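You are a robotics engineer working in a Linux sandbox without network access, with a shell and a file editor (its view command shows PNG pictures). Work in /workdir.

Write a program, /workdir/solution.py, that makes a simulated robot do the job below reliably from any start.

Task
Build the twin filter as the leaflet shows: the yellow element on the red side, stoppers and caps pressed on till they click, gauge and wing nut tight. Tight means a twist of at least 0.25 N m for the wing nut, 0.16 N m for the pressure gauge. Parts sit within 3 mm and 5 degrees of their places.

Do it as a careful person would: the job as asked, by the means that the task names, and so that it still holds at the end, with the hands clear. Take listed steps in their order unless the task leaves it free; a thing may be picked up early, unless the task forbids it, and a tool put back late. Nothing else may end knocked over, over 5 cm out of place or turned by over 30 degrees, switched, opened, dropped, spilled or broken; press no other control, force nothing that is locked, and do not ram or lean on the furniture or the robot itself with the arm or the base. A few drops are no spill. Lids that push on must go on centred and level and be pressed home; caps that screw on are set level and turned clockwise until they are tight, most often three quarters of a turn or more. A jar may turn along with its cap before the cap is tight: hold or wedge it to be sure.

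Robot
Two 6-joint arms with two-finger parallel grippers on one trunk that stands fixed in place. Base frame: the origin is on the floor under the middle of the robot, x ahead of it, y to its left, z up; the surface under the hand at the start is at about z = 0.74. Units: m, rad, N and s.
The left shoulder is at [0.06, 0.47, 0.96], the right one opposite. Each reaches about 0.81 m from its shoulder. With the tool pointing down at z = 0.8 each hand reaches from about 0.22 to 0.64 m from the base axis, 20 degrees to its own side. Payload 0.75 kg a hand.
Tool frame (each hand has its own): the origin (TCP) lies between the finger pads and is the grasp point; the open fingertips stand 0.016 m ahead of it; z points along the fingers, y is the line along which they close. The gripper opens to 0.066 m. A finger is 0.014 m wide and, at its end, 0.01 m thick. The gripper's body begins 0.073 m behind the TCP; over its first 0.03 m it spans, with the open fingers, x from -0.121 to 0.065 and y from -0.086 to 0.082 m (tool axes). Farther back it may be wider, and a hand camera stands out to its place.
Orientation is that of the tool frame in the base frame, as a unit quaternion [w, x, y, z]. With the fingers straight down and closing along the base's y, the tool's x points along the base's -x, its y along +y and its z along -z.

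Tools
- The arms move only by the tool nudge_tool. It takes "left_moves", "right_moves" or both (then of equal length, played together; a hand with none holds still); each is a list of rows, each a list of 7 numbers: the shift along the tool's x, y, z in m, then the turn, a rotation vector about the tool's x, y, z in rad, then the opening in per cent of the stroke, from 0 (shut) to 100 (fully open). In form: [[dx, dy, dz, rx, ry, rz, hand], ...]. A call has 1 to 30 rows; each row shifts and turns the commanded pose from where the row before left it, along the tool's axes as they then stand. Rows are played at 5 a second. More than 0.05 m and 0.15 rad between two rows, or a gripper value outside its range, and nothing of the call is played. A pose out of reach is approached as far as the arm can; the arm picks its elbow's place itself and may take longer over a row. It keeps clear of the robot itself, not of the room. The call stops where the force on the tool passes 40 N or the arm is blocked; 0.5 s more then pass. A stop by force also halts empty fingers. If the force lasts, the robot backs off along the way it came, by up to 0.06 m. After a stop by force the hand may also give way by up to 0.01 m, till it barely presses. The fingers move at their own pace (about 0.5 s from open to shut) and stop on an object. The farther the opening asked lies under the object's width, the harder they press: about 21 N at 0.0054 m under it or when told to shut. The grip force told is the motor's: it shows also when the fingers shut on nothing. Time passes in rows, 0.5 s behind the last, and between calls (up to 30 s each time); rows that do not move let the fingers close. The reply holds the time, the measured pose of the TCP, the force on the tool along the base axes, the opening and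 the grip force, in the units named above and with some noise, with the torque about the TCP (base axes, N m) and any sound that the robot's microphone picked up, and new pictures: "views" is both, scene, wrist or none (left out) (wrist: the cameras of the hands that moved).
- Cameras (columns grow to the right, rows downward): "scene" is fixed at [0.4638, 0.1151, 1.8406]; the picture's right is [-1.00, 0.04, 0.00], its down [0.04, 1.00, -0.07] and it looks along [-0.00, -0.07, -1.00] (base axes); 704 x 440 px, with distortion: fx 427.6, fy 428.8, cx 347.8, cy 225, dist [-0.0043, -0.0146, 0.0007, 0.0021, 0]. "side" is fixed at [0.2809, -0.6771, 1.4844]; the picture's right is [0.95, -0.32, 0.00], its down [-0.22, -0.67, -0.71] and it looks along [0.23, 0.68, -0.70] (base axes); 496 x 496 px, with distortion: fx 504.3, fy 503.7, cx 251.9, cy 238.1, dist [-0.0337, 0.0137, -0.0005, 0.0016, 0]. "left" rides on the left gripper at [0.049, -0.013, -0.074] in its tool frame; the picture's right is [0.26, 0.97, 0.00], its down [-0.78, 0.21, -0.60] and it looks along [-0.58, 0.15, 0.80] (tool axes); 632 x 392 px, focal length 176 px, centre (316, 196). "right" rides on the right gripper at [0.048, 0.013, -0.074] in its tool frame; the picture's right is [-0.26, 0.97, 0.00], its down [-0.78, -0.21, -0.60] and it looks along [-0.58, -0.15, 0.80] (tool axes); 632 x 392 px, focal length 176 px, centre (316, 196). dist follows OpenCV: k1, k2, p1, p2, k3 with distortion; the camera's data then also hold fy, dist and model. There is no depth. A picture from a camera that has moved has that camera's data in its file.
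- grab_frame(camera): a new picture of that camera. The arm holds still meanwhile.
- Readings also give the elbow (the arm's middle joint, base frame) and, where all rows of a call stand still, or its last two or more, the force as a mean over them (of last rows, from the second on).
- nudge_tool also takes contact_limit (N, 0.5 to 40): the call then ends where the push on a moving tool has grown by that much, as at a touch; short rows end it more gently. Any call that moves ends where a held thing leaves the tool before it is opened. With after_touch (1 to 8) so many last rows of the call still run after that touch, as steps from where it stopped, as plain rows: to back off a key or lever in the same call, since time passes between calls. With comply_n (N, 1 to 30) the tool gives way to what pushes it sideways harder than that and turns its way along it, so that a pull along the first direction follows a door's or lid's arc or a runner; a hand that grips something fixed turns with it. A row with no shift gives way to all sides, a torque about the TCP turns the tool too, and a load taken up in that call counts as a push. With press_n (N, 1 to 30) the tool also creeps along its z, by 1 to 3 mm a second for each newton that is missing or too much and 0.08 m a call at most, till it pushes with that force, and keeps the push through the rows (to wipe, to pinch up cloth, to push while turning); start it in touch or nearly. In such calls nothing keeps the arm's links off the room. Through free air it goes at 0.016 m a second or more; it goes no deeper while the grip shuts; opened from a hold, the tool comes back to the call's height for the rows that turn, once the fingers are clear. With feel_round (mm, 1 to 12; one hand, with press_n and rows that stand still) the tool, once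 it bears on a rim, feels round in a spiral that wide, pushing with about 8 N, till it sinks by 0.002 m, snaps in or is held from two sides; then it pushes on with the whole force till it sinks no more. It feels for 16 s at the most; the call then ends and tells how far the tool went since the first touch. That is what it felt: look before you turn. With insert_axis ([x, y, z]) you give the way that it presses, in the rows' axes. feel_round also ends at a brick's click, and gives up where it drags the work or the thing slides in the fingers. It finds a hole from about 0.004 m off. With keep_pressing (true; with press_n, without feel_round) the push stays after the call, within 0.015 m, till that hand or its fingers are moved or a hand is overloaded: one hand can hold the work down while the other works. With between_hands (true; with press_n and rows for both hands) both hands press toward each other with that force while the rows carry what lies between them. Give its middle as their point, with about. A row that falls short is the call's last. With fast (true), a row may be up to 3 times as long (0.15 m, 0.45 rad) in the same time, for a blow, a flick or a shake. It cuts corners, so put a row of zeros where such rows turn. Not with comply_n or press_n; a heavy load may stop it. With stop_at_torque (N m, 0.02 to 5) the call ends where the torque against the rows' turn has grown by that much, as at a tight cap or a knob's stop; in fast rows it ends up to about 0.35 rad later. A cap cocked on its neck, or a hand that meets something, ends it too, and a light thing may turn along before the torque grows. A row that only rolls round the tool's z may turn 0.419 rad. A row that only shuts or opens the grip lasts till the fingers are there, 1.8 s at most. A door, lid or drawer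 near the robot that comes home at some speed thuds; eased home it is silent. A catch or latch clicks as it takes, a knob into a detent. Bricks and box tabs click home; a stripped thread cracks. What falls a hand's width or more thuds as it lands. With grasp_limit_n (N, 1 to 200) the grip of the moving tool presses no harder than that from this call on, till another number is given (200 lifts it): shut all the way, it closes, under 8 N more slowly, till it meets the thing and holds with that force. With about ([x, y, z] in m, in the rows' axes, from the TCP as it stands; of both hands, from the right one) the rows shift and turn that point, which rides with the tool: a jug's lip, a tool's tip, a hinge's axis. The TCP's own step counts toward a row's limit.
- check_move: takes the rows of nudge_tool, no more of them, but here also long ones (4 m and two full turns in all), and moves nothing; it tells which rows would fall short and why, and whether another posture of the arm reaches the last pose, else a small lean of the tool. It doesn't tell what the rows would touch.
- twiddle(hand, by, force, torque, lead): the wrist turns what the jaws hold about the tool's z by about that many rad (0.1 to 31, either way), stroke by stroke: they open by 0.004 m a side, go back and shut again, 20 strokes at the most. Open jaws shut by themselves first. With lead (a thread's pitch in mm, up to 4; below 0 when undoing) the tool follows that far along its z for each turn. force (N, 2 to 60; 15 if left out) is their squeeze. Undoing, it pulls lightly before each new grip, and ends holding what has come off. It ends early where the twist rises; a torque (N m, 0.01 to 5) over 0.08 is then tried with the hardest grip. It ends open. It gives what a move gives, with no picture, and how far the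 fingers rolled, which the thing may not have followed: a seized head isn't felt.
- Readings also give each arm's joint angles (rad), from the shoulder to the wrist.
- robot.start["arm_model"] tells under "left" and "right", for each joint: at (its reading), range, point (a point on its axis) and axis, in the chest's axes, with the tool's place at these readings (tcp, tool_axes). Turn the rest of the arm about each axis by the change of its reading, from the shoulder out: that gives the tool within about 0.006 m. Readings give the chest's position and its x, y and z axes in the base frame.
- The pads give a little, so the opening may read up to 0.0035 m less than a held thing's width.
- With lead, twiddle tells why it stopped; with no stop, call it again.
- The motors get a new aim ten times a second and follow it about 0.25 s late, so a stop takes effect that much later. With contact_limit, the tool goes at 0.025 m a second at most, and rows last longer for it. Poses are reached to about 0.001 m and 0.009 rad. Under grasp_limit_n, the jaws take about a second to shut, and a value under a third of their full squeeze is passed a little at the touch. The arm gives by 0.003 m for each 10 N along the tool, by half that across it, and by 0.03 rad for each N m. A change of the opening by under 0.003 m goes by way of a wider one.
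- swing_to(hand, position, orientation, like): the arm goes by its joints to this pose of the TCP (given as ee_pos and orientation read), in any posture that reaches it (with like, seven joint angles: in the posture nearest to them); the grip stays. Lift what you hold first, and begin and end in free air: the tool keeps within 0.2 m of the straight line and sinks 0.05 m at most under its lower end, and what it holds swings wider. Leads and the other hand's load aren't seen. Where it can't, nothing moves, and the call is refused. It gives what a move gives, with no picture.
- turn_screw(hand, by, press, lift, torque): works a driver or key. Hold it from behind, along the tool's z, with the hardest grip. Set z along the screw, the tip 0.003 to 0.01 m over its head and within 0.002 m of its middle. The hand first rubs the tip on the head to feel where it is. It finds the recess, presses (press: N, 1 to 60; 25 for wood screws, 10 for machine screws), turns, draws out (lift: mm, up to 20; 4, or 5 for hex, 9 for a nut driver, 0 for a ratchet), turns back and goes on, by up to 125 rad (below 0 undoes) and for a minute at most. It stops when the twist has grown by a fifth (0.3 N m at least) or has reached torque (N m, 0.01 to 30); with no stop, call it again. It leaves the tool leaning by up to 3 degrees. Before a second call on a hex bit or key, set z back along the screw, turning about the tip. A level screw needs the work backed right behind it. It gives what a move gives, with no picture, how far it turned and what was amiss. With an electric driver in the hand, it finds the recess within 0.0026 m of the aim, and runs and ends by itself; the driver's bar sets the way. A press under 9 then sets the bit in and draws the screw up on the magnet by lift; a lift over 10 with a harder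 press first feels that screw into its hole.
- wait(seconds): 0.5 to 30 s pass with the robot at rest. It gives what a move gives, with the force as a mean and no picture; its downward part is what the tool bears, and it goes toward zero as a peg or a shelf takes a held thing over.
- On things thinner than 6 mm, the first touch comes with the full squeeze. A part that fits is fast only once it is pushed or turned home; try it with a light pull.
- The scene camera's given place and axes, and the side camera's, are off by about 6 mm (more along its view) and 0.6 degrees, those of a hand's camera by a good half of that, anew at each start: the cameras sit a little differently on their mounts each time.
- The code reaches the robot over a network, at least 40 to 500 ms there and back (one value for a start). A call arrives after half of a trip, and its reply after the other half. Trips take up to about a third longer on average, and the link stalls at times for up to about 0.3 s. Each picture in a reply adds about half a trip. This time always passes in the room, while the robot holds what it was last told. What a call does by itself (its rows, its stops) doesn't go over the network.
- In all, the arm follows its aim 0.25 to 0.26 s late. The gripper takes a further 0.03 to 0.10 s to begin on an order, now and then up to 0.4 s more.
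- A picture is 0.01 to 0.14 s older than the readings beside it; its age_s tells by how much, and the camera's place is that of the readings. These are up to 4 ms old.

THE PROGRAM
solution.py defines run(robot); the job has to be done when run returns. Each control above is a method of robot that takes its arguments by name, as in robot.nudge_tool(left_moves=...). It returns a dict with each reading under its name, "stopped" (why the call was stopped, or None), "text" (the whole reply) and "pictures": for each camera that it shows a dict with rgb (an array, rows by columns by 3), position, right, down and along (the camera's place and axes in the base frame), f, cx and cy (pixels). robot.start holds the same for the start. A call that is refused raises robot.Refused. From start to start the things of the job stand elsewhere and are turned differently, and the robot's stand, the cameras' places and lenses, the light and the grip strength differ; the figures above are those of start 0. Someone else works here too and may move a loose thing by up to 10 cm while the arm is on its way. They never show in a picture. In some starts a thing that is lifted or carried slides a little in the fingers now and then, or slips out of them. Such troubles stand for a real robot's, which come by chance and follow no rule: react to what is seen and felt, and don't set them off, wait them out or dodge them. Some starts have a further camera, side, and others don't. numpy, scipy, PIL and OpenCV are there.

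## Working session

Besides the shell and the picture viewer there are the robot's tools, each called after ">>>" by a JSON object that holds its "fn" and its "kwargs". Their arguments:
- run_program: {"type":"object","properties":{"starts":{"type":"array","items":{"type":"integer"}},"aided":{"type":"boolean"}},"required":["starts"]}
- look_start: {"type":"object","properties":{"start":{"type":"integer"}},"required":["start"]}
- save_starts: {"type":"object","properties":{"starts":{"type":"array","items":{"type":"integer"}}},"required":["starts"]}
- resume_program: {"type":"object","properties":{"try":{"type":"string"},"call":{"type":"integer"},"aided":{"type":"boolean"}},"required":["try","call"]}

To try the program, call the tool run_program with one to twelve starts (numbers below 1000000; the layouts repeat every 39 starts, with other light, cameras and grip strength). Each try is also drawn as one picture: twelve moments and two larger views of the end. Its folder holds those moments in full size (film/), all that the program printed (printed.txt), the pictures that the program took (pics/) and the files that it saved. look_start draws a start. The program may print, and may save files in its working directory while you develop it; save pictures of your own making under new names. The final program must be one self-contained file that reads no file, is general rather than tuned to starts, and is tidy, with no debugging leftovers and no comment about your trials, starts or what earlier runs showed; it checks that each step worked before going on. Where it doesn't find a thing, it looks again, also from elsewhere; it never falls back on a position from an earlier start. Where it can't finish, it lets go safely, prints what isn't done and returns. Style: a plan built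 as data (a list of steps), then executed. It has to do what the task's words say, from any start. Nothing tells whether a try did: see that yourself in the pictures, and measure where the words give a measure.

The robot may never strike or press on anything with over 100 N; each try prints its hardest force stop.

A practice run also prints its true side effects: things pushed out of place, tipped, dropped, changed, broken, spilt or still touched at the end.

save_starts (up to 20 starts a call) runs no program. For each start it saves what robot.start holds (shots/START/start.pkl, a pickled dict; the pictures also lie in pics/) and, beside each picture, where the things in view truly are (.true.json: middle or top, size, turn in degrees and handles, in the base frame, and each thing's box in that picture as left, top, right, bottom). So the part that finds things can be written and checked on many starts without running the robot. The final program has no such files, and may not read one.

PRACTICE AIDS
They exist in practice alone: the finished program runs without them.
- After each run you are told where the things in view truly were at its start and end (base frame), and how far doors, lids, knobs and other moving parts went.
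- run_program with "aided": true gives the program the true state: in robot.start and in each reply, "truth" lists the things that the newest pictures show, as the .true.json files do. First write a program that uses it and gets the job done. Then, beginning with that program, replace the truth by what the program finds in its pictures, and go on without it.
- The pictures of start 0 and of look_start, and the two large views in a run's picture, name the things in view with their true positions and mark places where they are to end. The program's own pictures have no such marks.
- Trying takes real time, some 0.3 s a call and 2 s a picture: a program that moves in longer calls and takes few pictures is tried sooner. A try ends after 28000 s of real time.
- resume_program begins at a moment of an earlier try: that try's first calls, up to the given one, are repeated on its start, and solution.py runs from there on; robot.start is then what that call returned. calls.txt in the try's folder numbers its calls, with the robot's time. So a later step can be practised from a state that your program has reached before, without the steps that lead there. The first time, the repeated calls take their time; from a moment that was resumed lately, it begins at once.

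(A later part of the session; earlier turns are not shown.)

```bash
cd /workdir && cat src/e_parts.py && cat dev/rig3.py
```

```text
from d_fitting import *  #dev


# ---------------------------------------------------------------- the things of the job

def base_shape():
    rounds = [(0, 17.8, 3.6, 0, 29.8, 184.4), (0, -36, 11.6, 5.6, 29.8, 41.3)]
    marks = [[(x, -55.7, z) for x, z in ((-44.8, 11.9), (44.8, 11.9), (44.8, 24.2), (-44.8, 24.2), (-44.8, 11.9))]]
    rim = [(0, 70), (69.4, 70), (69.4, 61.2), (76.8, 61.2), (76.8, 70), (111.7, 70), (122, 59.7), (122, 45.7),
           (113.2, 45.7), (113.2, 38.3), (122, 38.3), (122, 0)]
    for side in (-1, 1):
        rounds += [(58 * side, 17.8, *sizes) for sizes in ((20.7, 0, 29.8, 43.7), (18, 0, 46, 46), (7, 0, 46, 65.7))]
        rounds += [(82 * side, -36, *sizes) for sizes in ((15.7, 0, 29.8, 32.2), (7.05, 0, 32.2, 43.9), (5.5, 4, 46.3, 46.3))]
        marks += [[(x * side, y * half, 8) for x, y in rim] for half in (-1, 1)]
    plate = [(x, y, z) for x, y in box(-122, 122, -70, 70, 10.3) for z in (0, 7.6)]
    return Shape(rounds, [(box(-104.5, 104.5, -55.7, 51.8), 9.8, 29.8)], marks, [plate])


def board_shapes():
    """The two wooden boards that are fixed to the table beside the base."""
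    posts = [(x, y, radius, bore, 8.8, 20.8) for x in (-45, 45) for y, radius, bore in ((30, 18.9, 0), (-45, 12.9, 8))]
    rests = [(box(x - 19, x + 19, y - 1.9, y + 1.9), 8.8, 14.8) for x in (-45, 45) for y in (10.5, 49.5)]
    pegs = [(-45, -35, 11.9, 5.1, 8.8, 20), (45, -35, 3, 0, 8.8, 15.2)]
    rails = [(box(x - 4.7, x + 4.7, 15, 64.6), 8.8, 18) for x in (-45, 45)]
    return (Shape(posts, [(box(-84.7, 84.7, -69.7, 69.7), 0.5, 8.8)] + rests),
            Shape(pegs, [(box(-94.9, 94.9, -69.7, 69.7), 0.5, 8.8)] + rails))


def leaflet_shape():
    sheet = [(-208, 0, 4), (208, 0, 4), (208, 149, 261), (-208, 149, 261)]
    return Shape(marks=[sheet + sheet[:1]], lumps=[sheet + [(x, y, 0) for x in (-208, 208) for y in (0, 160)]], pitch=6)


@lru_cache(None)
def finger_shape(half_mm):
    """Both fingers, as they hide things from the hand's camera."""
    blade = [(8, 0, 16), (-1, 0, 16), (8, 2, 16), (-1, 2, 16), (19, 5, -37), (19, 23, -37), (-23, 6, -50),
             (-23, 25, -50), (19, 7, -58), (19, 25, -58), (-21, 7, -58), (-21, 25, -58)]
    knuckle = [(x, y, z) for x, z in ((19, -36), (27, -41), (30, -49), (27, -56), (19, -58)) for y in (5.5, 25)]
    root = [(x, y, z) for x in (-20, 20) for y in (7, 25) for z in (-58, -73)]
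    lumps = [[(x, side * (half_mm + y), z) for x, y, z in lump] for lump in (blade, knuckle, root) for side in (-1, 1)]
    rail = [(x, y, z) for x in (-25, 22) for y in (-100, 100) for z in (-69, -90)]
    return Shape(marks=[[(8, half_mm, 16), (-1, half_mm, 16)]], lumps=lumps + [rail])


def circle(radius, z, x=0.0):
    angles = np.linspace(0, 2 * math.pi, max(12, int(1.5 * radius)) + 1)
    return [(x + radius * math.cos(angle), radius * math.sin(angle), z) for angle in angles]


def turned(*pieces, bands=(), pitch=2.0):
    """A round part from its pieces (radius, bore, bottom, top) and the bands (radius, z) round it."""
    return Shape([(0, 0, *piece) for piece in pieces], marks=[circle(*band) for band in bands], pitch=pitch)


def nut_shape():
    wing = [(8, 2.9), (13.1, 4.4), (23.6, 14.2), (23.8, 23.8), (19.2, 27), (11.1, 21.9), (7.6, 13)]
    marks = [[(side * x, y, z) for x, z in wing] for side in (-1, 1) for y in (-2.45, 2.45)]
    marks += [[(side * x, y, z) for y in (-2.45, 2.45)] for side in (-1, 1) for x, z in wing[2:6]]
    lumps = [[(side * x, y, z) for x, z in wing for y in (-2.45, 2.45)] for side in (-1, 1)]
    return Shape([(0, 0, 8.7, 4.4, 0.7, 12.9)], marks=marks, lumps=lumps, pitch=1.5)


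def yoke_shape():
    holes = [circle(radius, z, x) for x, radius in ((-58.1, 5.85), (0, 4.75), (58.1, 5.85)) for z in (0.4, 11.6)]
    return Shape(slabs=[(box(-75, 75, -12.9, 12.9), 0.4, 11.6)], marks=holes, pitch=2.0)


@dataclass(frozen=True)
class Grip:
    """A way to hold a part: its width there and how low the fingertips reach on it, in mm.

    With cant, the hand comes tipped sideways and the part rights itself between the pads. A grip
    that is not firm slips off under a hard twist.
    """
    width: float
    tips: float
    along: float = 0.0
    azimuth: float = 0.0
    cant: float = 0.0
    cost: float = 0.0
    firm: bool = True


@dataclass(frozen=True, eq=False)
class Kind:
    """A sort of part. Its origin lies under its middle as it stands; sizes are in mm.

    rests are the tilts about its x, in degrees, at which it can lie on a level surface.
    """
    name: str
    paints: str
    shape: Shape
    height: float
    grips: tuple
    rests: tuple
    count: int = 1
    round: bool = True
    reversible: bool = False


BASE, BOARDS, LEAFLET = base_shape(), board_shapes(), leaflet_shape()
BOARD_TOP, BLOCK_TOP = 9 * MM, 30 * MM
CAP_SHAPE = turned((11.87, 0, 0.7, 17.2), bands=((7.4, 0.7),), pitch=1.5)
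ELEMENT_SHAPE = turned((16.7, 7.6, 0.5, 74.9), bands=((16.7, 5.5), (16.7, 70.4)))
ELEMENT_GRIPS = (Grip(34, 53), Grip(34, 35, cost=0.6), Grip(34, 8, cost=4))
GAUGE_SHAPE = turned((4.75, 0, 0.8, 8.9), (7.7, 0, 8.9, 17.6), (20, 0, 17.6, 33.7), (17.84, 0, 35, 35))
STOPPER_SHAPE = turned((7.1, 0, 1, 10.5), (15.96, 0, 10.5, 13.5), (7.64, 0, 13.5, 26.5), pitch=1.5)
TUBE_SHAPE = turned((24.8, 22.2, 1.2, 114.9), bands=((25.45, 23.3), (25.45, 81.8)), pitch=2.5)
TUBE_GRIPS = (Grip(50, 92), Grip(50, 60, cost=0.6), Grip(50, 15, cost=4))
LID_SHAPE = turned((21.35, 0, 2.5, 8.6), (26.25, 0, 8.6, 20.2), (4.7, 0, 20.2, 28.7))
YOKE_GRIPS = tuple(Grip(26, 5 if cant else 2, along, cant=cant * DEG, cost=(along / 22) ** 2 + 0.3 * abs(cant))
                   for along in (0, -18, 18, -46, 46) for cant in (0, -10, 10))
NUT_GRIPS = (Grip(48, 14, azimuth=math.pi / 2, firm=False), Grip(18, 5, cost=0.3))

GAUGE = Kind("pressure gauge", "black grey", GAUGE_SHAPE, 35, (Grip(40, 20),), (0, 48, 90, 180))
RED_CAP = Kind("red port cap", "red", CAP_SHAPE, 18, (Grip(24, 4.5),), (0, 90, 180))
BLUE_CAP = Kind("blue port cap", "blue", CAP_SHAPE, 18, (Grip(24, 4.5),), (0, 90, 180))
RING = Kind("seal ring", "black", turned((26.75, 21.8, 0.8, 4.6)), 5, (Grip(54, 0.6),), (0, 17), count=2,
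            reversible=True)
YELLOW_ELEMENT = Kind("yellow filter element", "yellow", ELEMENT_SHAPE, 75, ELEMENT_GRIPS, (0, 90, 180))
WHITE_ELEMENT = Kind("white filter element", "grey", ELEMENT_SHAPE, 75, ELEMENT_GRIPS, (0, 90, 180))
STOPPER = Kind("green stopper", "green", STOPPER_SHAPE, 27, (Grip(16, 15.5), Grip(32, 6, cost=2)), (0, 46, 123, 180),
               count=2)
TUBE = Kind("polished tube", "black grey", TUBE_SHAPE, 115, TUBE_GRIPS, (0, 90), count=2)
LID = Kind("tube lid", "grey", LID_SHAPE, 30, (Grip(53, 8.5),), (0, 90, 157), count=2)
YOKE = Kind("blue yoke", "blue", yoke_shape(), 12, YOKE_GRIPS, (0, 90), round=False, reversible=True)
NUT = Kind("wing nut", "yellow", nut_shape(), 27, NUT_GRIPS, (0, 90, 180), round=False)
EDGEWISE_YOKE = Kind("blue yoke", "blue", Shape(slabs=[(box(-75, 75, -5.6, 5.6), 0.4, 25.6)], pitch=2.0), 26,
                     tuple(Grip(53, 14, along, cost=abs(along) / 40) for along in (0, -25, 25)), (0,), round=False)
KINDS = (YOKE, RED_CAP, BLUE_CAP, YELLOW_ELEMENT, WHITE_ELEMENT, LID, GAUGE, STOPPER, TUBE, RING, NUT)


@dataclass(frozen=True)
class Step:
    """One step of the leaflet: a part, where its origin goes on the base and how it is put on.

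    mouths are the heights over that place at which the part may catch on its way down, and rest the
    height at which it stops by itself, all in mm. onto is the kind of part that it sits on, where
    that is not the base; twist is the least twist of a screwed part; berth is the least gap, in mm,
    that the hand keeps from other things.
    """
    name: str
    kind: Kind
    place: tuple
    way: str
    mouths: tuple
    rest: float = 0.0
    onto: Kind = None
    twist: float = 0.0
    berth: float = 1.2

    @property
    def seat(self):
        return frame(np.array(self.place) * MM)


@dataclass(eq=False)
class Part:
    """One part as it is known. Once it is on the base it has its step and its pose on the base.

    doubted tells that it once seemed to have moved; twist is what it last took to turn it.
    """
    kind: Kind
    pose: np.ndarray
    cov: np.ndarray
    step: Step = None
    on_base: np.ndarray = None
    done: bool = False
    doubted: bool = False
    twist: float = 0.0

    @property
    def middle(self):
        return apply(self.pose, self.kind.shape.middle)

    @property
    def top(self):
        return apply(self.pose, self.kind.shape.points)[:, 2].max()


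SEATS = (("red", -58), ("blue", 58))
PLAN = [
    Step("screw in the pressure gauge", GAUGE, (0, -36, 34.3), "screw", (7,), 3.3, twist=0.16, berth=4.5),
    Step("press the red cap on the red port", RED_CAP, (-82, -36, 32.5), "press", (14,), 1.5),
    Step("press the blue cap on the blue port", BLUE_CAP, (82, -36, 32.5), "press", (14,), 1.5),
    *[Step(f"lay a seal ring on the {side} side", RING, (x, 17.8, 29.8), "lay", (39, 16), 2) for side, x in SEATS],
    Step("set the yellow element on the red side", YELLOW_ELEMENT, (-58, 17.8, 46), "lay", (22.5,)),
    Step("set the white element on the blue side", WHITE_ELEMENT, (58, 17.8, 46), "lay", (22.5,)),
    Step("press a stopper into the yellow element", STOPPER, (-58, 17.8, 111), "press", (10,), 1, YELLOW_ELEMENT),
    Step("press a stopper into the white element", STOPPER, (58, 17.8, 111), "press", (10,), 1, WHITE_ELEMENT),
    *[Step(f"set a tube on the {side} side", TUBE, (x, 17.8, 34.8), "lay", (103, 11)) for side, x in SEATS],
    *[Step(f"put a lid on the {side} side", LID, (x, 17.8, 141.8), "lay", (8,), onto=TUBE) for side, x in SEATS],
    Step("lay the yoke over the rod and the lids", YOKE, (0, 17.8, 161.8), "lay", (22.6, 8.7)),
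    Step("screw on the wing nut", NUT, (0, 17.8, 173.8), "screw", (10.6,), 7.5, twist=0.25),
]
"""development rig for the whole job: logging proxy, truth comparison, resume"""
import sys; sys.path[:0]=['/workdir/dev','/workdir/src']
import os
os.environ.setdefault('OPENBLAS_NUM_THREADS','1')
import builtins,pickle,time,traceback
import numpy as np
builtins.tw=lambda x:np.r_[x[:3]*1e3,x[3:]*180/np.pi].round(1)
import l_job
from l_job import *
np.set_printoptions(precision=1,suppress=True,linewidth=200)
ALL=KINDS+(EDGEWISE_YOKE,)
K={k.name:k for k in KINDS}
def truth_pose(t): return frame([t['centre'][0],t['centre'][1],t['foot_top_z'][0]],rot_z(t['yaw']*DEG))
def unpack(p): return {**p,'rgb':cv2.imdecode(p['png'],1)[:,:,::-1].copy()}
def entries(run):
    with open(f'/workdir/runs/{run}/log.pkl','rb') as f:
        while True:
            try: yield pickle.load(f)
            except (EOFError,pickle.UnpicklingError): return
def snapshot(cell):
    ix=lambda p:next((i for i,q in enumerate(cell.parts) if q is p),None)
    return dict(base=cell.base,parts=[(ALL.index(p.kind),p.pose,p.cov,p.step and PLAN.index(p.step),p.on_base,p.done,p.doubted) for p in cell.parts],
      **{a.side:dict(read=a.read,off=a.offsets,mount=a.mount,root=a.linkage.root,cmd=a.command,sense=a.sense,op=a.opening,jaws=a.jaws,held=a.held,grasp=a.grasp,part=a.part and ix(a.part),play=(a.play.terms.copy(),a.play.cov.astype(np.float32))) for a in cell.arms})
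def statics(cell):
    c=cell.calibration
    return dict(fix=[((LEAFLET,*BOARDS).index(s),T) for s,T in cell.fixtures],scene=cell.scene,table=cell.table,cal=(c.first,c.values,c.cov,[(cell.arms.index(v[0]),*v[1:]) for v in c.views]))
def restore(cell,run,n):
    """the cell as it was when call n of that run had returned; gives that entry"""
    for e in entries(run):
        if e['n']==n: break
    x=e['ctx'];S=pickle.load(open(f'/workdir/runs/{run}/state.pkl','rb'))
    cell.fixtures=[((LEAFLET,*BOARDS)[i],T) for i,T in S['fix']];cell.base=x['base'];cell.scene=S['scene'];cell.table=S['table']
    c=cell.calibration=Calibration(cell.arms,S['cal'][0]);c.values,c.cov=S['cal'][1:3];c.views=[(cell.arms[v[0]],*v[1:]) for v in S['cal'][3]]
    cell.parts=[Part(ALL[k],P,cov,None if s is None else PLAN[s],*r) for k,P,cov,s,*r in x['parts']]
    for a in cell.arms:
        d=x[a.side];a.offsets,a.mount,a.linkage,a.command,a.sense,a.jaws,a.held,a.grasp=d['off'],d['mount'],Linkage(d['root']),d['cmd'],d['sense'],d['jaws'],d['held'],d['grasp']
        a.part=None if d['part'] is None else cell.parts[d['part']];a.play.terms,a.play.cov=d['play'][0],d['play'][1].astype(float)
        a.read,a.opening=d['read'],d['op']
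        if a.side+'_opening' in e['reply']: a.take(e['reply'])
    return e
class Quiet:
    """stands in for the robot offline"""
    def __init__(s,start): s.start=start
    def __getattr__(s,k): return print if k=='say' else (lambda *a,**k:None)
def offline(run,n):
    job=Job(Quiet(next(entries(run))['reply']));e=restore(job.cell,run,n);return job,e
def picture_of(cell,e):
    (c,p),=e['reply']['pictures'].items();pic=Picture(unpack(p))
    if c in SIDES:
        a=cell.arms[SIDES.index(c)];a.take(e['reply']);pic.pose=a.pose@a.mount;pic.screens=[(finger_shape(round(a.opening*500)),a.pose)]
    else: pic.pose=cell.scene
    return pic
class Proxy:
    def __init__(s,robot,first=0):
        s._r=robot;s.start=robot.start;s.Refused=robot.Refused;s.n=first;s.f=open('log.pkl','wb');s.t=open('log.txt','w');s.cell=None;s.label='';s.now=robot.start.get('t',0)
        s.truth=[];s.tb=None;s._truth(robot.start);s._dump('start',{},robot.start);s.cpu=time.process_time()
    def _truth(s,r):
        if r.get('truth'):
            s.truth=r['truth'];s.tb=next((t for t in s.truth if t['name']=='filter base'),s.tb)
    def _dump(s,name,k,r):
        r=dict(r)
        if 'pictures' in r: r['pictures']={c:{**{a:b for a,b in p.items() if a!='rgb'},'png':cv2.imencode('.png',np.ascontiguousarray(p['rgb'][:,:,::-1]))[1]} for c,p in r['pictures'].items()}
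        pickle.dump(dict(n=s.n,call=name,args=k,reply=r,tag=s.label,ctx=snapshot(s.cell) if s.cell else {}),s.f);s.f.flush()
    troubles=0;most=14
    def say(s,*a):
        print(f'[{s.n} {s.now:.0f}s]',*a,file=s.t,flush=True)
        s.troubles+=str(a[0]).startswith('TROUBLE')
        if s.troubles==s.most: s.troubles+=1;raise RuntimeError('too many troubles')
    def job(s,job): s.cell=job.cell
    def tag(s,name): s.label=name
    def near_truth(s,part):
        """the true part of that name nearest to this one: miss in mm (cell frame), tilt"""
        if not s.truth: return ''
        shift=s.cell.base[:3,3]-truth_pose(s.tb)[:3,3];c=apply(part.pose,UP*part.kind.height*MM/2)
        d=[((np.array(t['centre'])+shift-c)*1e3,t) for t in s.truth if t['name']==part.kind.name]
        if not d: return 'true: not in view'
        m,t=min(d,key=lambda x:norm(x[0]));return f"true-est {m.round(0)} tilt {t['tilt']:.0f}"+(' WRONG' if norm(m)>10 else '')
    def found(s,merit,part,take,least):
        if take or merit>0.6 and least<.6: s.say('  found' if take else '  skip',part.kind.name,'%.2f'%merit,(part.middle*1e3).round(),'tilt %.0f'%(tilt(part.pose)/DEG),s.near_truth(part))
    def gone(s,part,fit):
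        if fit.score<.4 and fit.count>.3*len(part.kind.shape.points): s.say('  weak',part.kind.name,'%.2f %d/%d'%(fit.score,fit.count,len(part.kind.shape.points)),part.step and 'fitted',s.near_truth(part))
    def stock(s):
        s.label='';s.say('STOCK missing',[k.name for k in s.cell.missing()]);s.surveyed()
    def surveyed(s): pickle.dump(statics(s.cell),open('state.pkl','wb'))
    def move(s,step,m): s.say('MOVE',step.name,'|',m.arm and m.arm.side,m.part and m.part.kind.name,'cost %.1f'%m.cost,'' if m.place is None else ('to',(m.place[:2,3]*1e3).round()),'cpu %.0f'%(time.process_time()-s.cpu))
    def on_base(s,kind,place):
        if not s.truth: return ''
        B=truth_pose(s.tb);c=[(apply(inverse(B),t['centre'])*1e3-np.array(place)-(0,0,kind.height/2),t) for t in s.truth if t['name']==kind.name]
        if not c: return 'not in view'
        d,t=min(c,key=lambda x:norm(x[0]));return f"true {d.round(1)} tilt {t['tilt']:.0f}"
    def done(s,step): s.say('DONE',step.name,s.on_base(step.kind,step.place),s.tb and (s.tb['centre'][:2],s.tb['yaw']))
    def __getattr__(s,name):
        fn=getattr(s._r,name)
        def call(**k):
            r=fn(**k);s.n+=1;s.now=r.get('t',s.now);s._truth(r);s._dump(name,k,r)
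            ex=[l for l in r['text'].split('\n') if not l.startswith(('left_','right_','chest','t:','stops so far','truth')) and 'joints allow' not in l and name!='grab_frame']
            if ex: s.say('TEXT',[e[:200] for e in ex])
            return r
        return call
def hand_log(hand,seat,what):
    a=hand.arm;now=a.pose@a.held;r=hand.cell.robot;extra=''
    if what=='hover':
        st=[st for st in PLAN if st.kind is a.part.kind];st=min(st,key=lambda st:norm((hand.cell.base@st.seat-seat)[:3,3]));extra=r.on_base(st.kind,st.place)
    hand.say('   ',what,((inverse(seat)@now)[:3,3]*1e3).round(1),'tilt %.1f'%(norm(turn_between(now[:3,2],seat[:3,2]))/DEG),'F',np.round(a.reply[a.side+'_contact_force']),'op %.1f'%(a.opening*1e3),extra)
Hand.log=hand_log
def serial(fn):
    import fcntl,ctypes,gc
    def call(*a,**k):
        with open('/tmp/rig3.lock%d'%(os.getpid()%2),'w') as f:
            try: return fn(*a,**k)
            finally: gc.collect();ctypes.CDLL(None).malloc_trim(0)
    return call
def main(robot,resume=None):
    Cell.sort_out=serial(Cell.sort_out)
    P=Proxy(robot,resume[1] if resume else 0)
    if resume:
        def survey(cell): restore(cell,*resume)
        Cell.survey=survey
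    try: l_job.run(P)
    except BaseException:
        P.say('CRASH',traceback.format_exc());raise
    import resource;P.say('END cpu %.0f rss %.0f'%(time.process_time()-P.cpu,resource.getrusage(0).ru_maxrss/1e3))
```

```bash
cd /workdir && cat dev/lg.sh; grep -n "WIG\|TROUBLE\|TEXT\|MOVE" runs/015_start18/log.txt | cut -c1-210 | head -60
```

```text
lg () 
{ 
    awk -v a=$2 -v b=$3 '{n=substr($1,2)+0} n>=a&&n<=b' runs/$1/log.txt | sed 's/^\[\([0-9]*\) [0-9]*s\] */\1 /; s/  */ /g; s/F \[[^]]*\] //' | cut -c1-110
}
34:[60 203s] MOVE lay a seal ring on the red side | left seal ring cost 1.0  cpu 42
82:[102 297s] WIG A l l10 s8 e(0.6,0.3) 18.0 18.1 STUCK piv 0 b 1
106:[122 339s] WIG B l l10 s16 e(-2.6,-4.9) 5.8 7.3 7.5 8.5 8.8 STUCK piv -0 b 6
110:[124 342s] TEXT ['stopped in row 5 (left hand): the arm was blocked; the commanded pose is now the measured one']
111:[124 342s] TROUBLE the left arm was stopped: stopped in row 5 (left hand): the arm was blocked; the commanded pose is now the measured one
112:[126 345s] TEXT ['stopped in row 6 (left hand): the arm was blocked; the commanded pose is now the measured one']
113:[126 345s] TROUBLE back the left arm was stopped: stopped in row 6 (left hand): the arm was blocked; the commanded pose is now the measured one
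114:[128 348s] TEXT ['stopped in row 6 (left hand): the arm was blocked; the commanded pose is now the measured one']
115:[128 348s] TROUBLE back the left arm was stopped: stopped in row 6 (left hand): the arm was blocked; the commanded pose is now the measured one
116:[130 351s] TEXT ['stopped in row 6 (left hand): the arm was blocked; the commanded pose is now the measured one']
117:[130 351s] TROUBLE back the left arm was stopped: stopped in row 6 (left hand): the arm was blocked; the commanded pose is now the measured one
118:[132 354s] TEXT ['stopped in row 6 (left hand): the arm was blocked; the commanded pose is now the measured one']
119:[132 354s] TROUBLE back the left arm was stopped: stopped in row 6 (left hand): the arm was blocked; the commanded pose is now the measured one
124:[149 397s] MOVE lay a seal ring on the red side | left seal ring cost 1.3  cpu 64
136:[165 439s] TROUBLE the base is not where it was
143:[195 517s] MOVE lay a seal ring on the red side | left seal ring cost 1.2  cpu 70
179:[234 588s] WIG B l l1 s16 e(2.8,-0.6) 14.7 11.0 9.2 7.3 8.0 STUCK piv 0 b 0
191:[246 622s] WIG C l l1 s8 e(1.6,-0.6) 14.8 10.8 9.6 8.2 7.7 STUCK piv 0 b 0
206:[261 661s] WIG A l l1 s8 e(1.3,-1.0) 14.9 11.9 8.4 7.7 7.0 STUCK piv -0 b 0
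218:[273 687s] WIG B l l1 s16 e(0.9,-0.1) 15.1 11.6 9.5 7.2 6.9 STUCK piv 0 b 1
233:[288 727s] WIG C l l1 s8 e(0.5,0.3) 14.5 12.1 7.9 6.2 6.2 STUCK piv 0 b 1
245:[301 762s] WIG A l l1 s8 e(1.3,0.6) 14.7 10.7 7.9 6.5 6.3 STUCK piv 0 b 1
254:[311 786s] WIG B l l1 s16 e(0.3,-0.9) 13.1 10.3 7.5 6.6 5.8 STUCK piv 0 b 1
263:[322 819s] WIG C l l1 s8 e(-0.2,-1.4) 13.9 9.1 6.8 6.8 6.8 STUCK piv 0 b 0
287:[344 870s] WIG A l l1 s8 e(1.3,0.1) 10.6 6.6 6.9 6.1 5.7 STUCK piv -0 b 1
308:[362 906s] WIG B l l1 s16 e(0.6,-0.8) 14.6 9.4 6.9 6.6 6.9 STUCK piv -0 b 1
323:[377 946s] WIG C l l1 s8 e(-0.4,-2.2) 15.3 10.3 7.5 7.0 7.0 STUCK piv 0 b 0
338:[391 985s] WIG A l l1 s8 e(0.6,0.2) 15.9 11.2 9.1 8.9 7.9 STUCK piv 0 b 1
353:[405 1016s] WIG B l l1 s12 e(0.8,-1.0) 15.1 11.8 9.4 5.7 5.2 piv -0 b 1
365:[418 1053s] WIG C l l2 s8 e(2.4,-0.4) 15.7 13.8 9.6 6.8 5.4 piv -0 b 0
```

```bash
cd /workdir && source dev/lg.sh; lg 015_start18 60 134 | cut -c1-130; grep -n "^12[2-6]\b\|^ *12[2-6]" runs/015_start18/calls.txt | cut -c1-200 | head
```

```text
60 found red port cap 1.37 [ 622. -325. 749.] tilt 1 
60 found yellow filter element 1.29 [512. 200. 778.] tilt 0 
60 found blue yoke 1.26 [ 421. -445. 746.] tilt 1 
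60 found seal ring 1.24 [356. 202. 755.] tilt 8 
60 found tube lid 1.14 [ 522. -211. 755.] tilt 0 
60 found blue port cap 1.10 [ 429. -410. 752.] tilt 89 
60 found white filter element 1.09 [303. 355. 778.] tilt 1 
60 found tube lid 1.09 [ 654. -226. 755.] tilt 1 
60 found seal ring 1.08 [450. 386. 741.] tilt 2 
60 found pressure gauge 1.07 [ 294. -250. 767.] tilt 1 
60 found green stopper 1.05 [557. 272. 754.] tilt 0 
60 found green stopper 1.01 [497. 310. 754.] tilt 0 
60 found polished tube 0.90 [613. 163. 797.] tilt 0 
60 found polished tube 0.85 [582. -23. 798.] tilt 0 
60 found wing nut 0.81 [ 310. -368. 762.] tilt 1 
60 STOCK missing []
60 MOVE lay a seal ring on the red side | left seal ring cost 1.0 cpu 42
60 grasp 0 lean -10 az 1 cost 1.0
62 sight 0.77 237 sur 8 False [ 0.2 0.4 3.2 0.2 -1. 0. ]
62 grasp 0 lean -10 az 1 cost 1.2
64 sight 0.77 229 sur 1 False [-0.6 0.4 -0.1 -0.4 -0.7 -0. ]
64 grasp 0 lean -10 az 1 cost 1.1
67 at grasp 0 [ 0.3 -0.3 -0.4 -0.1 0.1 0.2]
69 gripped 52.5 force 32.9
71 held 0.75 228 False [-0.5 0.1 -0.7 -0.4 -0.7 -0.1] op 52.4
74 held 0.75 224 False [-1.3 0.1 -0.8 -0.3 -0.9 -0.1] op 52.1
74 base 0.65 621 [ 0.4 -0.6 -0.1 -0.1 -0. -0. ]
74 hover [-0.9 0.3 50.2] tilt 0.5 op 52.1 
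76 held 0.76 224 False [-1.3 0.1 -0.8 -0.3 -0.8 -0.1] op 52.1
76 base 0.64 624 [-0. 0. -0.4 -0.1 -0. -0.1]
76 hover [ 0.7 0.4 42.4] tilt 0.2 op 52.1 
78 held 0.75 224 False [-1.3 0.1 -0.8 -0.4 -0.8 -0.1] op 52.1
78 base 0.65 621 [-0.2 0.5 -0.6 -0.1 -0. 0. ]
78 hover [-0.2 0.4 43.9] tilt 0.2 op 52.1 
79 to 39 [-0.9 -1.2 39.5] tilt 0.3 op 52.1 
80 to 36 [-1.6 0.1 35.1] tilt 0.4 op 52.1 
81 to 33 [-1.2 -0.3 32. ] tilt 0.3 op 52.1 
82 to 30 [-0.1 -0.5 30.5] tilt 0.1 op 52.1 
83 to 27 [-1.2 -0.1 25.4] tilt 0.4 op 52.1 
84 to 24 [-0.8 -0.5 23.5] tilt 0.2 op 52.1 
85 to 22 [-1.1 -0.3 21. ] tilt 0.3 op 52.1 
86 held 0.71 224 False [-1.3 0.1 -0.9 -0.4 -0.8 -0.1] op 52.1
86 base 0.62 620 [-0.1 -1.2 -0.1 -0.1 -0. -0. ]
86 hover [-1.7 0.7 20.7] tilt 0.3 op 52.1 
88 held 0.73 224 False [-1.3 0.1 -0.9 -0.3 -0.8 -0.1] op 52.1
88 base 0.61 613 [-0.1 0.4 -0.6 0.1 0. -0. ]
88 hover [ 0.8 0. 20.1] tilt 0.2 op 52.1 
90 held 0.74 223 False [-1.3 0.2 -0.8 -0.2 -0.8 -0. ] op 52.1
90 base 0.61 562 [ 0.4 -0.5 0.3 -0.1 -0. 0.1]
90 hover [ 1.5 -0.4 20.1] tilt 0.2 op 52.1 
92 held 0.73 224 False [-1.3 0.2 -0.8 -0.3 -0.8 -0. ] op 52.1
92 base 0.60 564 [-0.3 0.5 -0.6 -0.1 0. 0. ]
92 hover [-0. -1.6 19.8] tilt 0.4 op 52.1 
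94 held 0.75 224 False [-1.3 0.1 -0.8 -0.4 -0.9 -0.1] op 52.1
94 base 0.62 554 [ 0.1 0.4 -0.6 -0.1 -0. -0. ]
94 hover [ 1.3 -2.1 21.5] tilt 0.7 op 52.1 
96 held 0.75 224 False [-1.3 0.1 -0.8 -0.3 -0.8 -0.1] op 52.1
96 base 0.61 569 [-0.1 -0.2 -0.4 -0.1 -0. 0. ]
96 hover [ 2. -0.7 22.9] tilt 0.5 op 52.1 
98 held 0.73 224 False [-1.4 0.1 -0.8 -0.6 -0.7 -0.1] op 52.1
98 base 0.61 625 [ 0.3 -0.8 0.4 -0.1 0. -0. ]
98 hover [-2.2 0.7 21.5] tilt 0.1 op 52.1 
102 held 0.69 163 SLID [-3.8 0.2 11.4 0.5 -0.3 0.1] op 14.8
102 base 0.62 569 [-1.3 0.3 -0.7 -0.1 0.1 0.7]
102 WIG A l l10 s8 e(0.6,0.3) 18.0 18.1 STUCK piv 0 b 1
103 held 0.69 162 False [-0.1 -0. 0.2 0.2 -0.1 0. ] op 14.8
103 base 0.62 569 [ 0.1 -0. -0.8 -0. 0.1 0. ]
103 hover [0.1 0.3 6.7] tilt 1.3 op 14.8 
105 held 0.69 163 False [-0.1 -0.1 1. 0.3 0.1 0. ] op 14.8
105 base 0.62 571 [-1.6 2.4 0. -0. 0. -0.1]
105 hover [-0.3 0.4 5.8] tilt 1.1 op 14.8 
107 held 0.75 167 False [-0.4 -0.3 4.8 0.2 0.3 0. ] op 14.8
107 base 0.62 568 [-1.9 3.1 0.3 0. 0. 0.2]
107 hover [-0.6 0.9 2.1] tilt 1.1 op 14.8 
109 held 0.76 166 False [-0.4 -0. 4.9 0.1 0.3 0. ] op 14.7
109 base 0.61 572 [-4. 3.6 -0.1 -0. 0. 0.2]
109 hover [-0.3 0.8 2.5] tilt 1.8 op 14.7 
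111 held 0.75 167 False [-0.4 -0.1 5. 0.1 0.3 0. ] op 14.7
111 base 0.61 573 [-2.4 3. 0.4 -0. 0. 0.3]
111 hover [-0.5 0.8 2.4] tilt 1.6 op 14.7 
113 held 0.74 167 False [-0.5 0.1 5.2 0.1 0.3 0. ] op 14.6
113 base 0.61 575 [-2.1 4.1 0.4 -0.1 0. 0.2]
113 hover [-0.4 0.8 2.4] tilt 1.9 op 14.6 
115 held 0.74 167 False [-0.5 0.1 5.3 0. 0.3 0. ] op 14.6
115 base 0.61 576 [-2.8 3.8 -0.2 -0. 0.1 0.1]
115 hover [-0.3 0.8 2.4] tilt 2.0 op 14.6 
122 held 0.78 166 SLID [-5.8 -0.2 15.9 0.1 -0.1 0. ] op 14.6
122 base 0.62 603 [-4.5 3.9 0.3 0. 0.1 2.1]
122 WIG B l l10 s16 e(-2.6,-4.9) 5.8 7.3 7.5 8.5 8.8 STUCK piv -0 b 6
123 held 0.77 168 False [-0.1 -0.1 0.2 -0. -0. 0. ] op 14.6
123 base 0.61 605 [-0.2 0.4 1. 0. 0.2 0.1]
123 hover [-0.1 0.7 1.7] tilt 1.4 op 14.6 
124 TEXT ['stopped in row 5 (left hand): the arm was blocked; the commanded pose is now the measured one']
124 TROUBLE the left arm was stopped: stopped in row 5 (left hand): the arm was blocked; the commanded pose is
126 TEXT ['stopped in row 6 (left hand): the arm was blocked; the commanded pose is now the measured one']
126 TROUBLE back the left arm was stopped: stopped in row 6 (left hand): the arm was blocked; the commanded po
128 TEXT ['stopped in row 6 (left hand): the arm was blocked; the commanded pose is now the measured one']
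128 TROUBLE back the left arm was stopped: stopped in row 6 (left hand): the arm was blocked; the commanded po
130 TEXT ['stopped in row 6 (left hand): the arm was blocked; the commanded pose is now the measured one']
130 TROUBLE back the left arm was stopped: stopped in row 6 (left hand): the arm was blocked; the commanded po
132 TEXT ['stopped in row 6 (left hand): the arm was blocked; the commanded pose is now the measured one']
132 TROUBLE back the left arm was stopped: stopped in row 6 (left hand): the arm was blocked; the commanded po
133 scene base 0.65 [-13.1 19.4 0.2 -0. -0. -0.1]
122:122 338.8 s nudge_tool
123:123 340.1 s nudge_tool
124:124 342.2 s nudge_tool
125:125 343.3 s nudge_tool
126:126 345.1 s nudge_tool
```

```bash
cd /workdir && source dev/lg.sh; lg 015_start18 195 246 | grep -v "base\|found" | cut -c1-130 | head -50; grep -h "WIG A" runs/015_start{1,29,35,6}/log.txt | cut -c1-100
```

```text
195 STOCK missing []
195 MOVE lay a seal ring on the red side | left seal ring cost 1.2 cpu 70
195 grasp 0 lean 10 az 12 cost 1.2
197 sight 0.79 241 sur 14 True [ -0.7 0.4 -4.8 -5.1 -13.4 0. ]
197 grasp 0 lean 0 az 12 cost 1.5
199 sight 0.78 236 sur 2 False [ 0.4 -0.4 -0.9 -0.6 -1.7 -0. ]
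199 grasp 0 lean 0 az 12 cost 1.4
205 at grasp 0 [-1.6 1.6 -1.8 0.1 0.3 0.2]
207 gripped 52.5 force 33.3
209 held 0.72 217 False [ 0.5 0. -0.9 0.5 -0.3 0. ] op 52.5
211 held 0.69 216 False [ 0.4 0. -0.8 0.4 -0.3 0. ] op 52.5
211 hover [-2.1 -0. 51.9] tilt 0.3 op 52.5 
213 held 0.68 216 False [ 0.4 0. -0.8 0.4 -0.3 0. ] op 52.5
213 hover [-0.2 -0. 45.4] tilt 0.4 op 52.5 
214 to 39 [ 0.6 0.1 39.6] tilt 0.4 op 52.5 
215 to 36 [ 0. 0.3 34.8] tilt 0.1 op 52.5 
216 to 33 [ 0.3 0.1 32. ] tilt 0.3 op 52.5 
217 to 30 [ 0.4 0.1 28.1] tilt 0.0 op 52.5 
218 to 27 [ 0.4 0.1 26.1] tilt 0.3 op 52.5 
219 to 24 [ 0.2 0.1 22.7] tilt 0.1 op 52.5 
220 to 22 [-0.3 1.2 19.5] tilt 0.1 op 52.5 
221 held 0.61 215 False [ 0.3 0.2 -0.7 0.8 -0.1 -0. ] op 52.5
221 hover [ 1.1 0.9 19.6] tilt 0.3 op 52.5 
223 held 0.62 216 False [ 0.3 0.1 -0.7 0.7 -0.2 -0. ] op 52.5
223 hover [ 1.4 0.2 21.5] tilt 0.7 op 52.5 
225 held 0.62 216 False [ 0.3 0.1 -0.7 0.6 -0.2 -0. ] op 52.5
225 hover [ 1.5 -0.9 17.7] tilt 0.2 op 52.5 
227 held 0.64 216 False [ 0.3 0.1 -0.7 0.6 -0.2 -0. ] op 52.5
227 hover [ 0.6 -0.2 21.6] tilt 0.2 op 52.5 
234 held 0.63 216 False [ 0.3 0.1 -0.7 0.6 0.1 -0. ] op 52.5
234 WIG B l l1 s16 e(2.8,-0.6) 14.7 11.0 9.2 7.3 8.0 STUCK piv 0 b 0
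235 held 0.63 216 False [ 0.3 0.1 -0.7 0.6 0. -0. ] op 52.5
235 hover [ 0.2 -1.5 25.8] tilt 0.6 op 52.5 
237 held 0.63 216 False [ 0.3 0.1 -0.6 0.6 -0.1 -0. ] op 52.5
237 hover [ 1. -1.2 22.5] tilt 0.7 op 52.5 
239 held 0.58 216 False [ 0.4 0.1 -0.7 0.6 0. -0. ] op 52.5
239 hover [-0.2 0.4 19.6] tilt 0.4 op 52.5 
246 held 0.64 216 False [ 0.4 0.1 -0.7 0.5 0. -0. ] op 52.5
246 WIG C l l1 s8 e(1.6,-0.6) 14.8 10.8 9.6 8.2 7.7 STUCK piv 0 b 0
[104 318s] WIG A l l20 s5 e(-0.3,-0.8) 15.3 14.6 9.5 5.8 4.6 piv -0 b 1
[148 431s] WIG A l l20 s6 e(2.1,0.1) 14.8 13.0 7.3 4.0 4.0 piv 0 b 1
[198 552s] WIG A l l19 s7 e(-1.0,-1.5) 14.7 10.5 9.4 4.9 2.4 piv 0 b 1
[273 715s] WIG A l l7 s8 e(-1.5,1.8) 16.7 10.6 7.3 5.8 5.1 piv 1 b 1
[317 831s] WIG A l l9 s8 e(1.7,-0.2) 14.4 11.6 9.4 5.1 4.5 piv -0 b 1
[394 997s] WIG A l l0 s8 e(-0.2,-1.4) 15.3 14.3 9.3 5.8 1.4 piv -0 b 0
[142 379s] WIG A l l40 s8 e(-0.8,0.4) 14.4 12.2 7.3 3.5 2.0 piv -0 b 1
[183 468s] WIG A l l38 s3 e(-0.1,-0.5) 15.5 12.4 8.4 4.7 2.9 piv 0 b 1
[224 557s] WIG A l l38 s3 e(0.6,2.2) 17.4 10.8 8.4 5.0 3.4 piv -0 b 0
[257 633s] WIG A l l38 s3 e(-0.7,-1.3) 14.2 12.7 9.3 4.2 4.3 piv -0 b 0
[298 720s] WIG A l l38 s3 e(1.5,0.4) 17.8 11.5 9.2 5.2 3.3 piv -0 b 0
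[339 804s] WIG A l l38 s2 e(1.2,1.3) 17.1 11.6 10.1 4.3 3.3 piv -0 b 0
[105 300s] WIG A r l20 s7 e(0.7,-1.1) 14.5 10.6 8.8 4.0 1.2 piv 0 b 0
[149 384s] WIG A r l22 s6 e(-2.0,0.6) 16.7 13.4 8.3 3.4 1.0 piv 0 b 1
[224 517s] WIG A r l60 s7 e(0.1,1.1) 15.4 13.9 14.2 STUCK piv 1 b 0
[258 579s] WIG A r l60 s6 e(-0.9,0.3) 13.3 13.7 13.4 STUCK piv -1 b 0
[310 666s] WIG A r l77 s5 e(-0.6,-1.5) 15.9 13.0 12.2 10.0 11.4 STUCK piv 2 b 1
[363 754s] WIG A r l79 s5 e(-0.5,-2.7) 15.7 16.3 14.9 STUCK piv -4 b 4
[111 300s] WIG A l l10 s8 e(0.3,0.3) 13.3 9.3 7.8 3.8 1.3 piv -0 b 1
[157 397s] WIG A l l13 s6 e(1.4,1.1) 15.6 13.8 10.2 5.0 1.3 piv 0 b 1
[201 487s] WIG A l l17 s5 e(0.5,-1.0) 16.0 12.0 10.8 5.9 1.8 piv 5 b 1
[264 618s] WIG A l l32 s4 e(1.1,-0.9) 15.4 14.7 10.9 7.0 2.7 piv 2 b 0
[305 707s] WIG A l l39 s3 e(0.1,2.9) 16.2 10.5 9.3 3.2 0.6 piv 0 b 0
[356 806s] WIG A l l38 s6 e(-2.6,2.6) 17.2 11.5 8.3 4.8 3.2 piv 6 b 0
```

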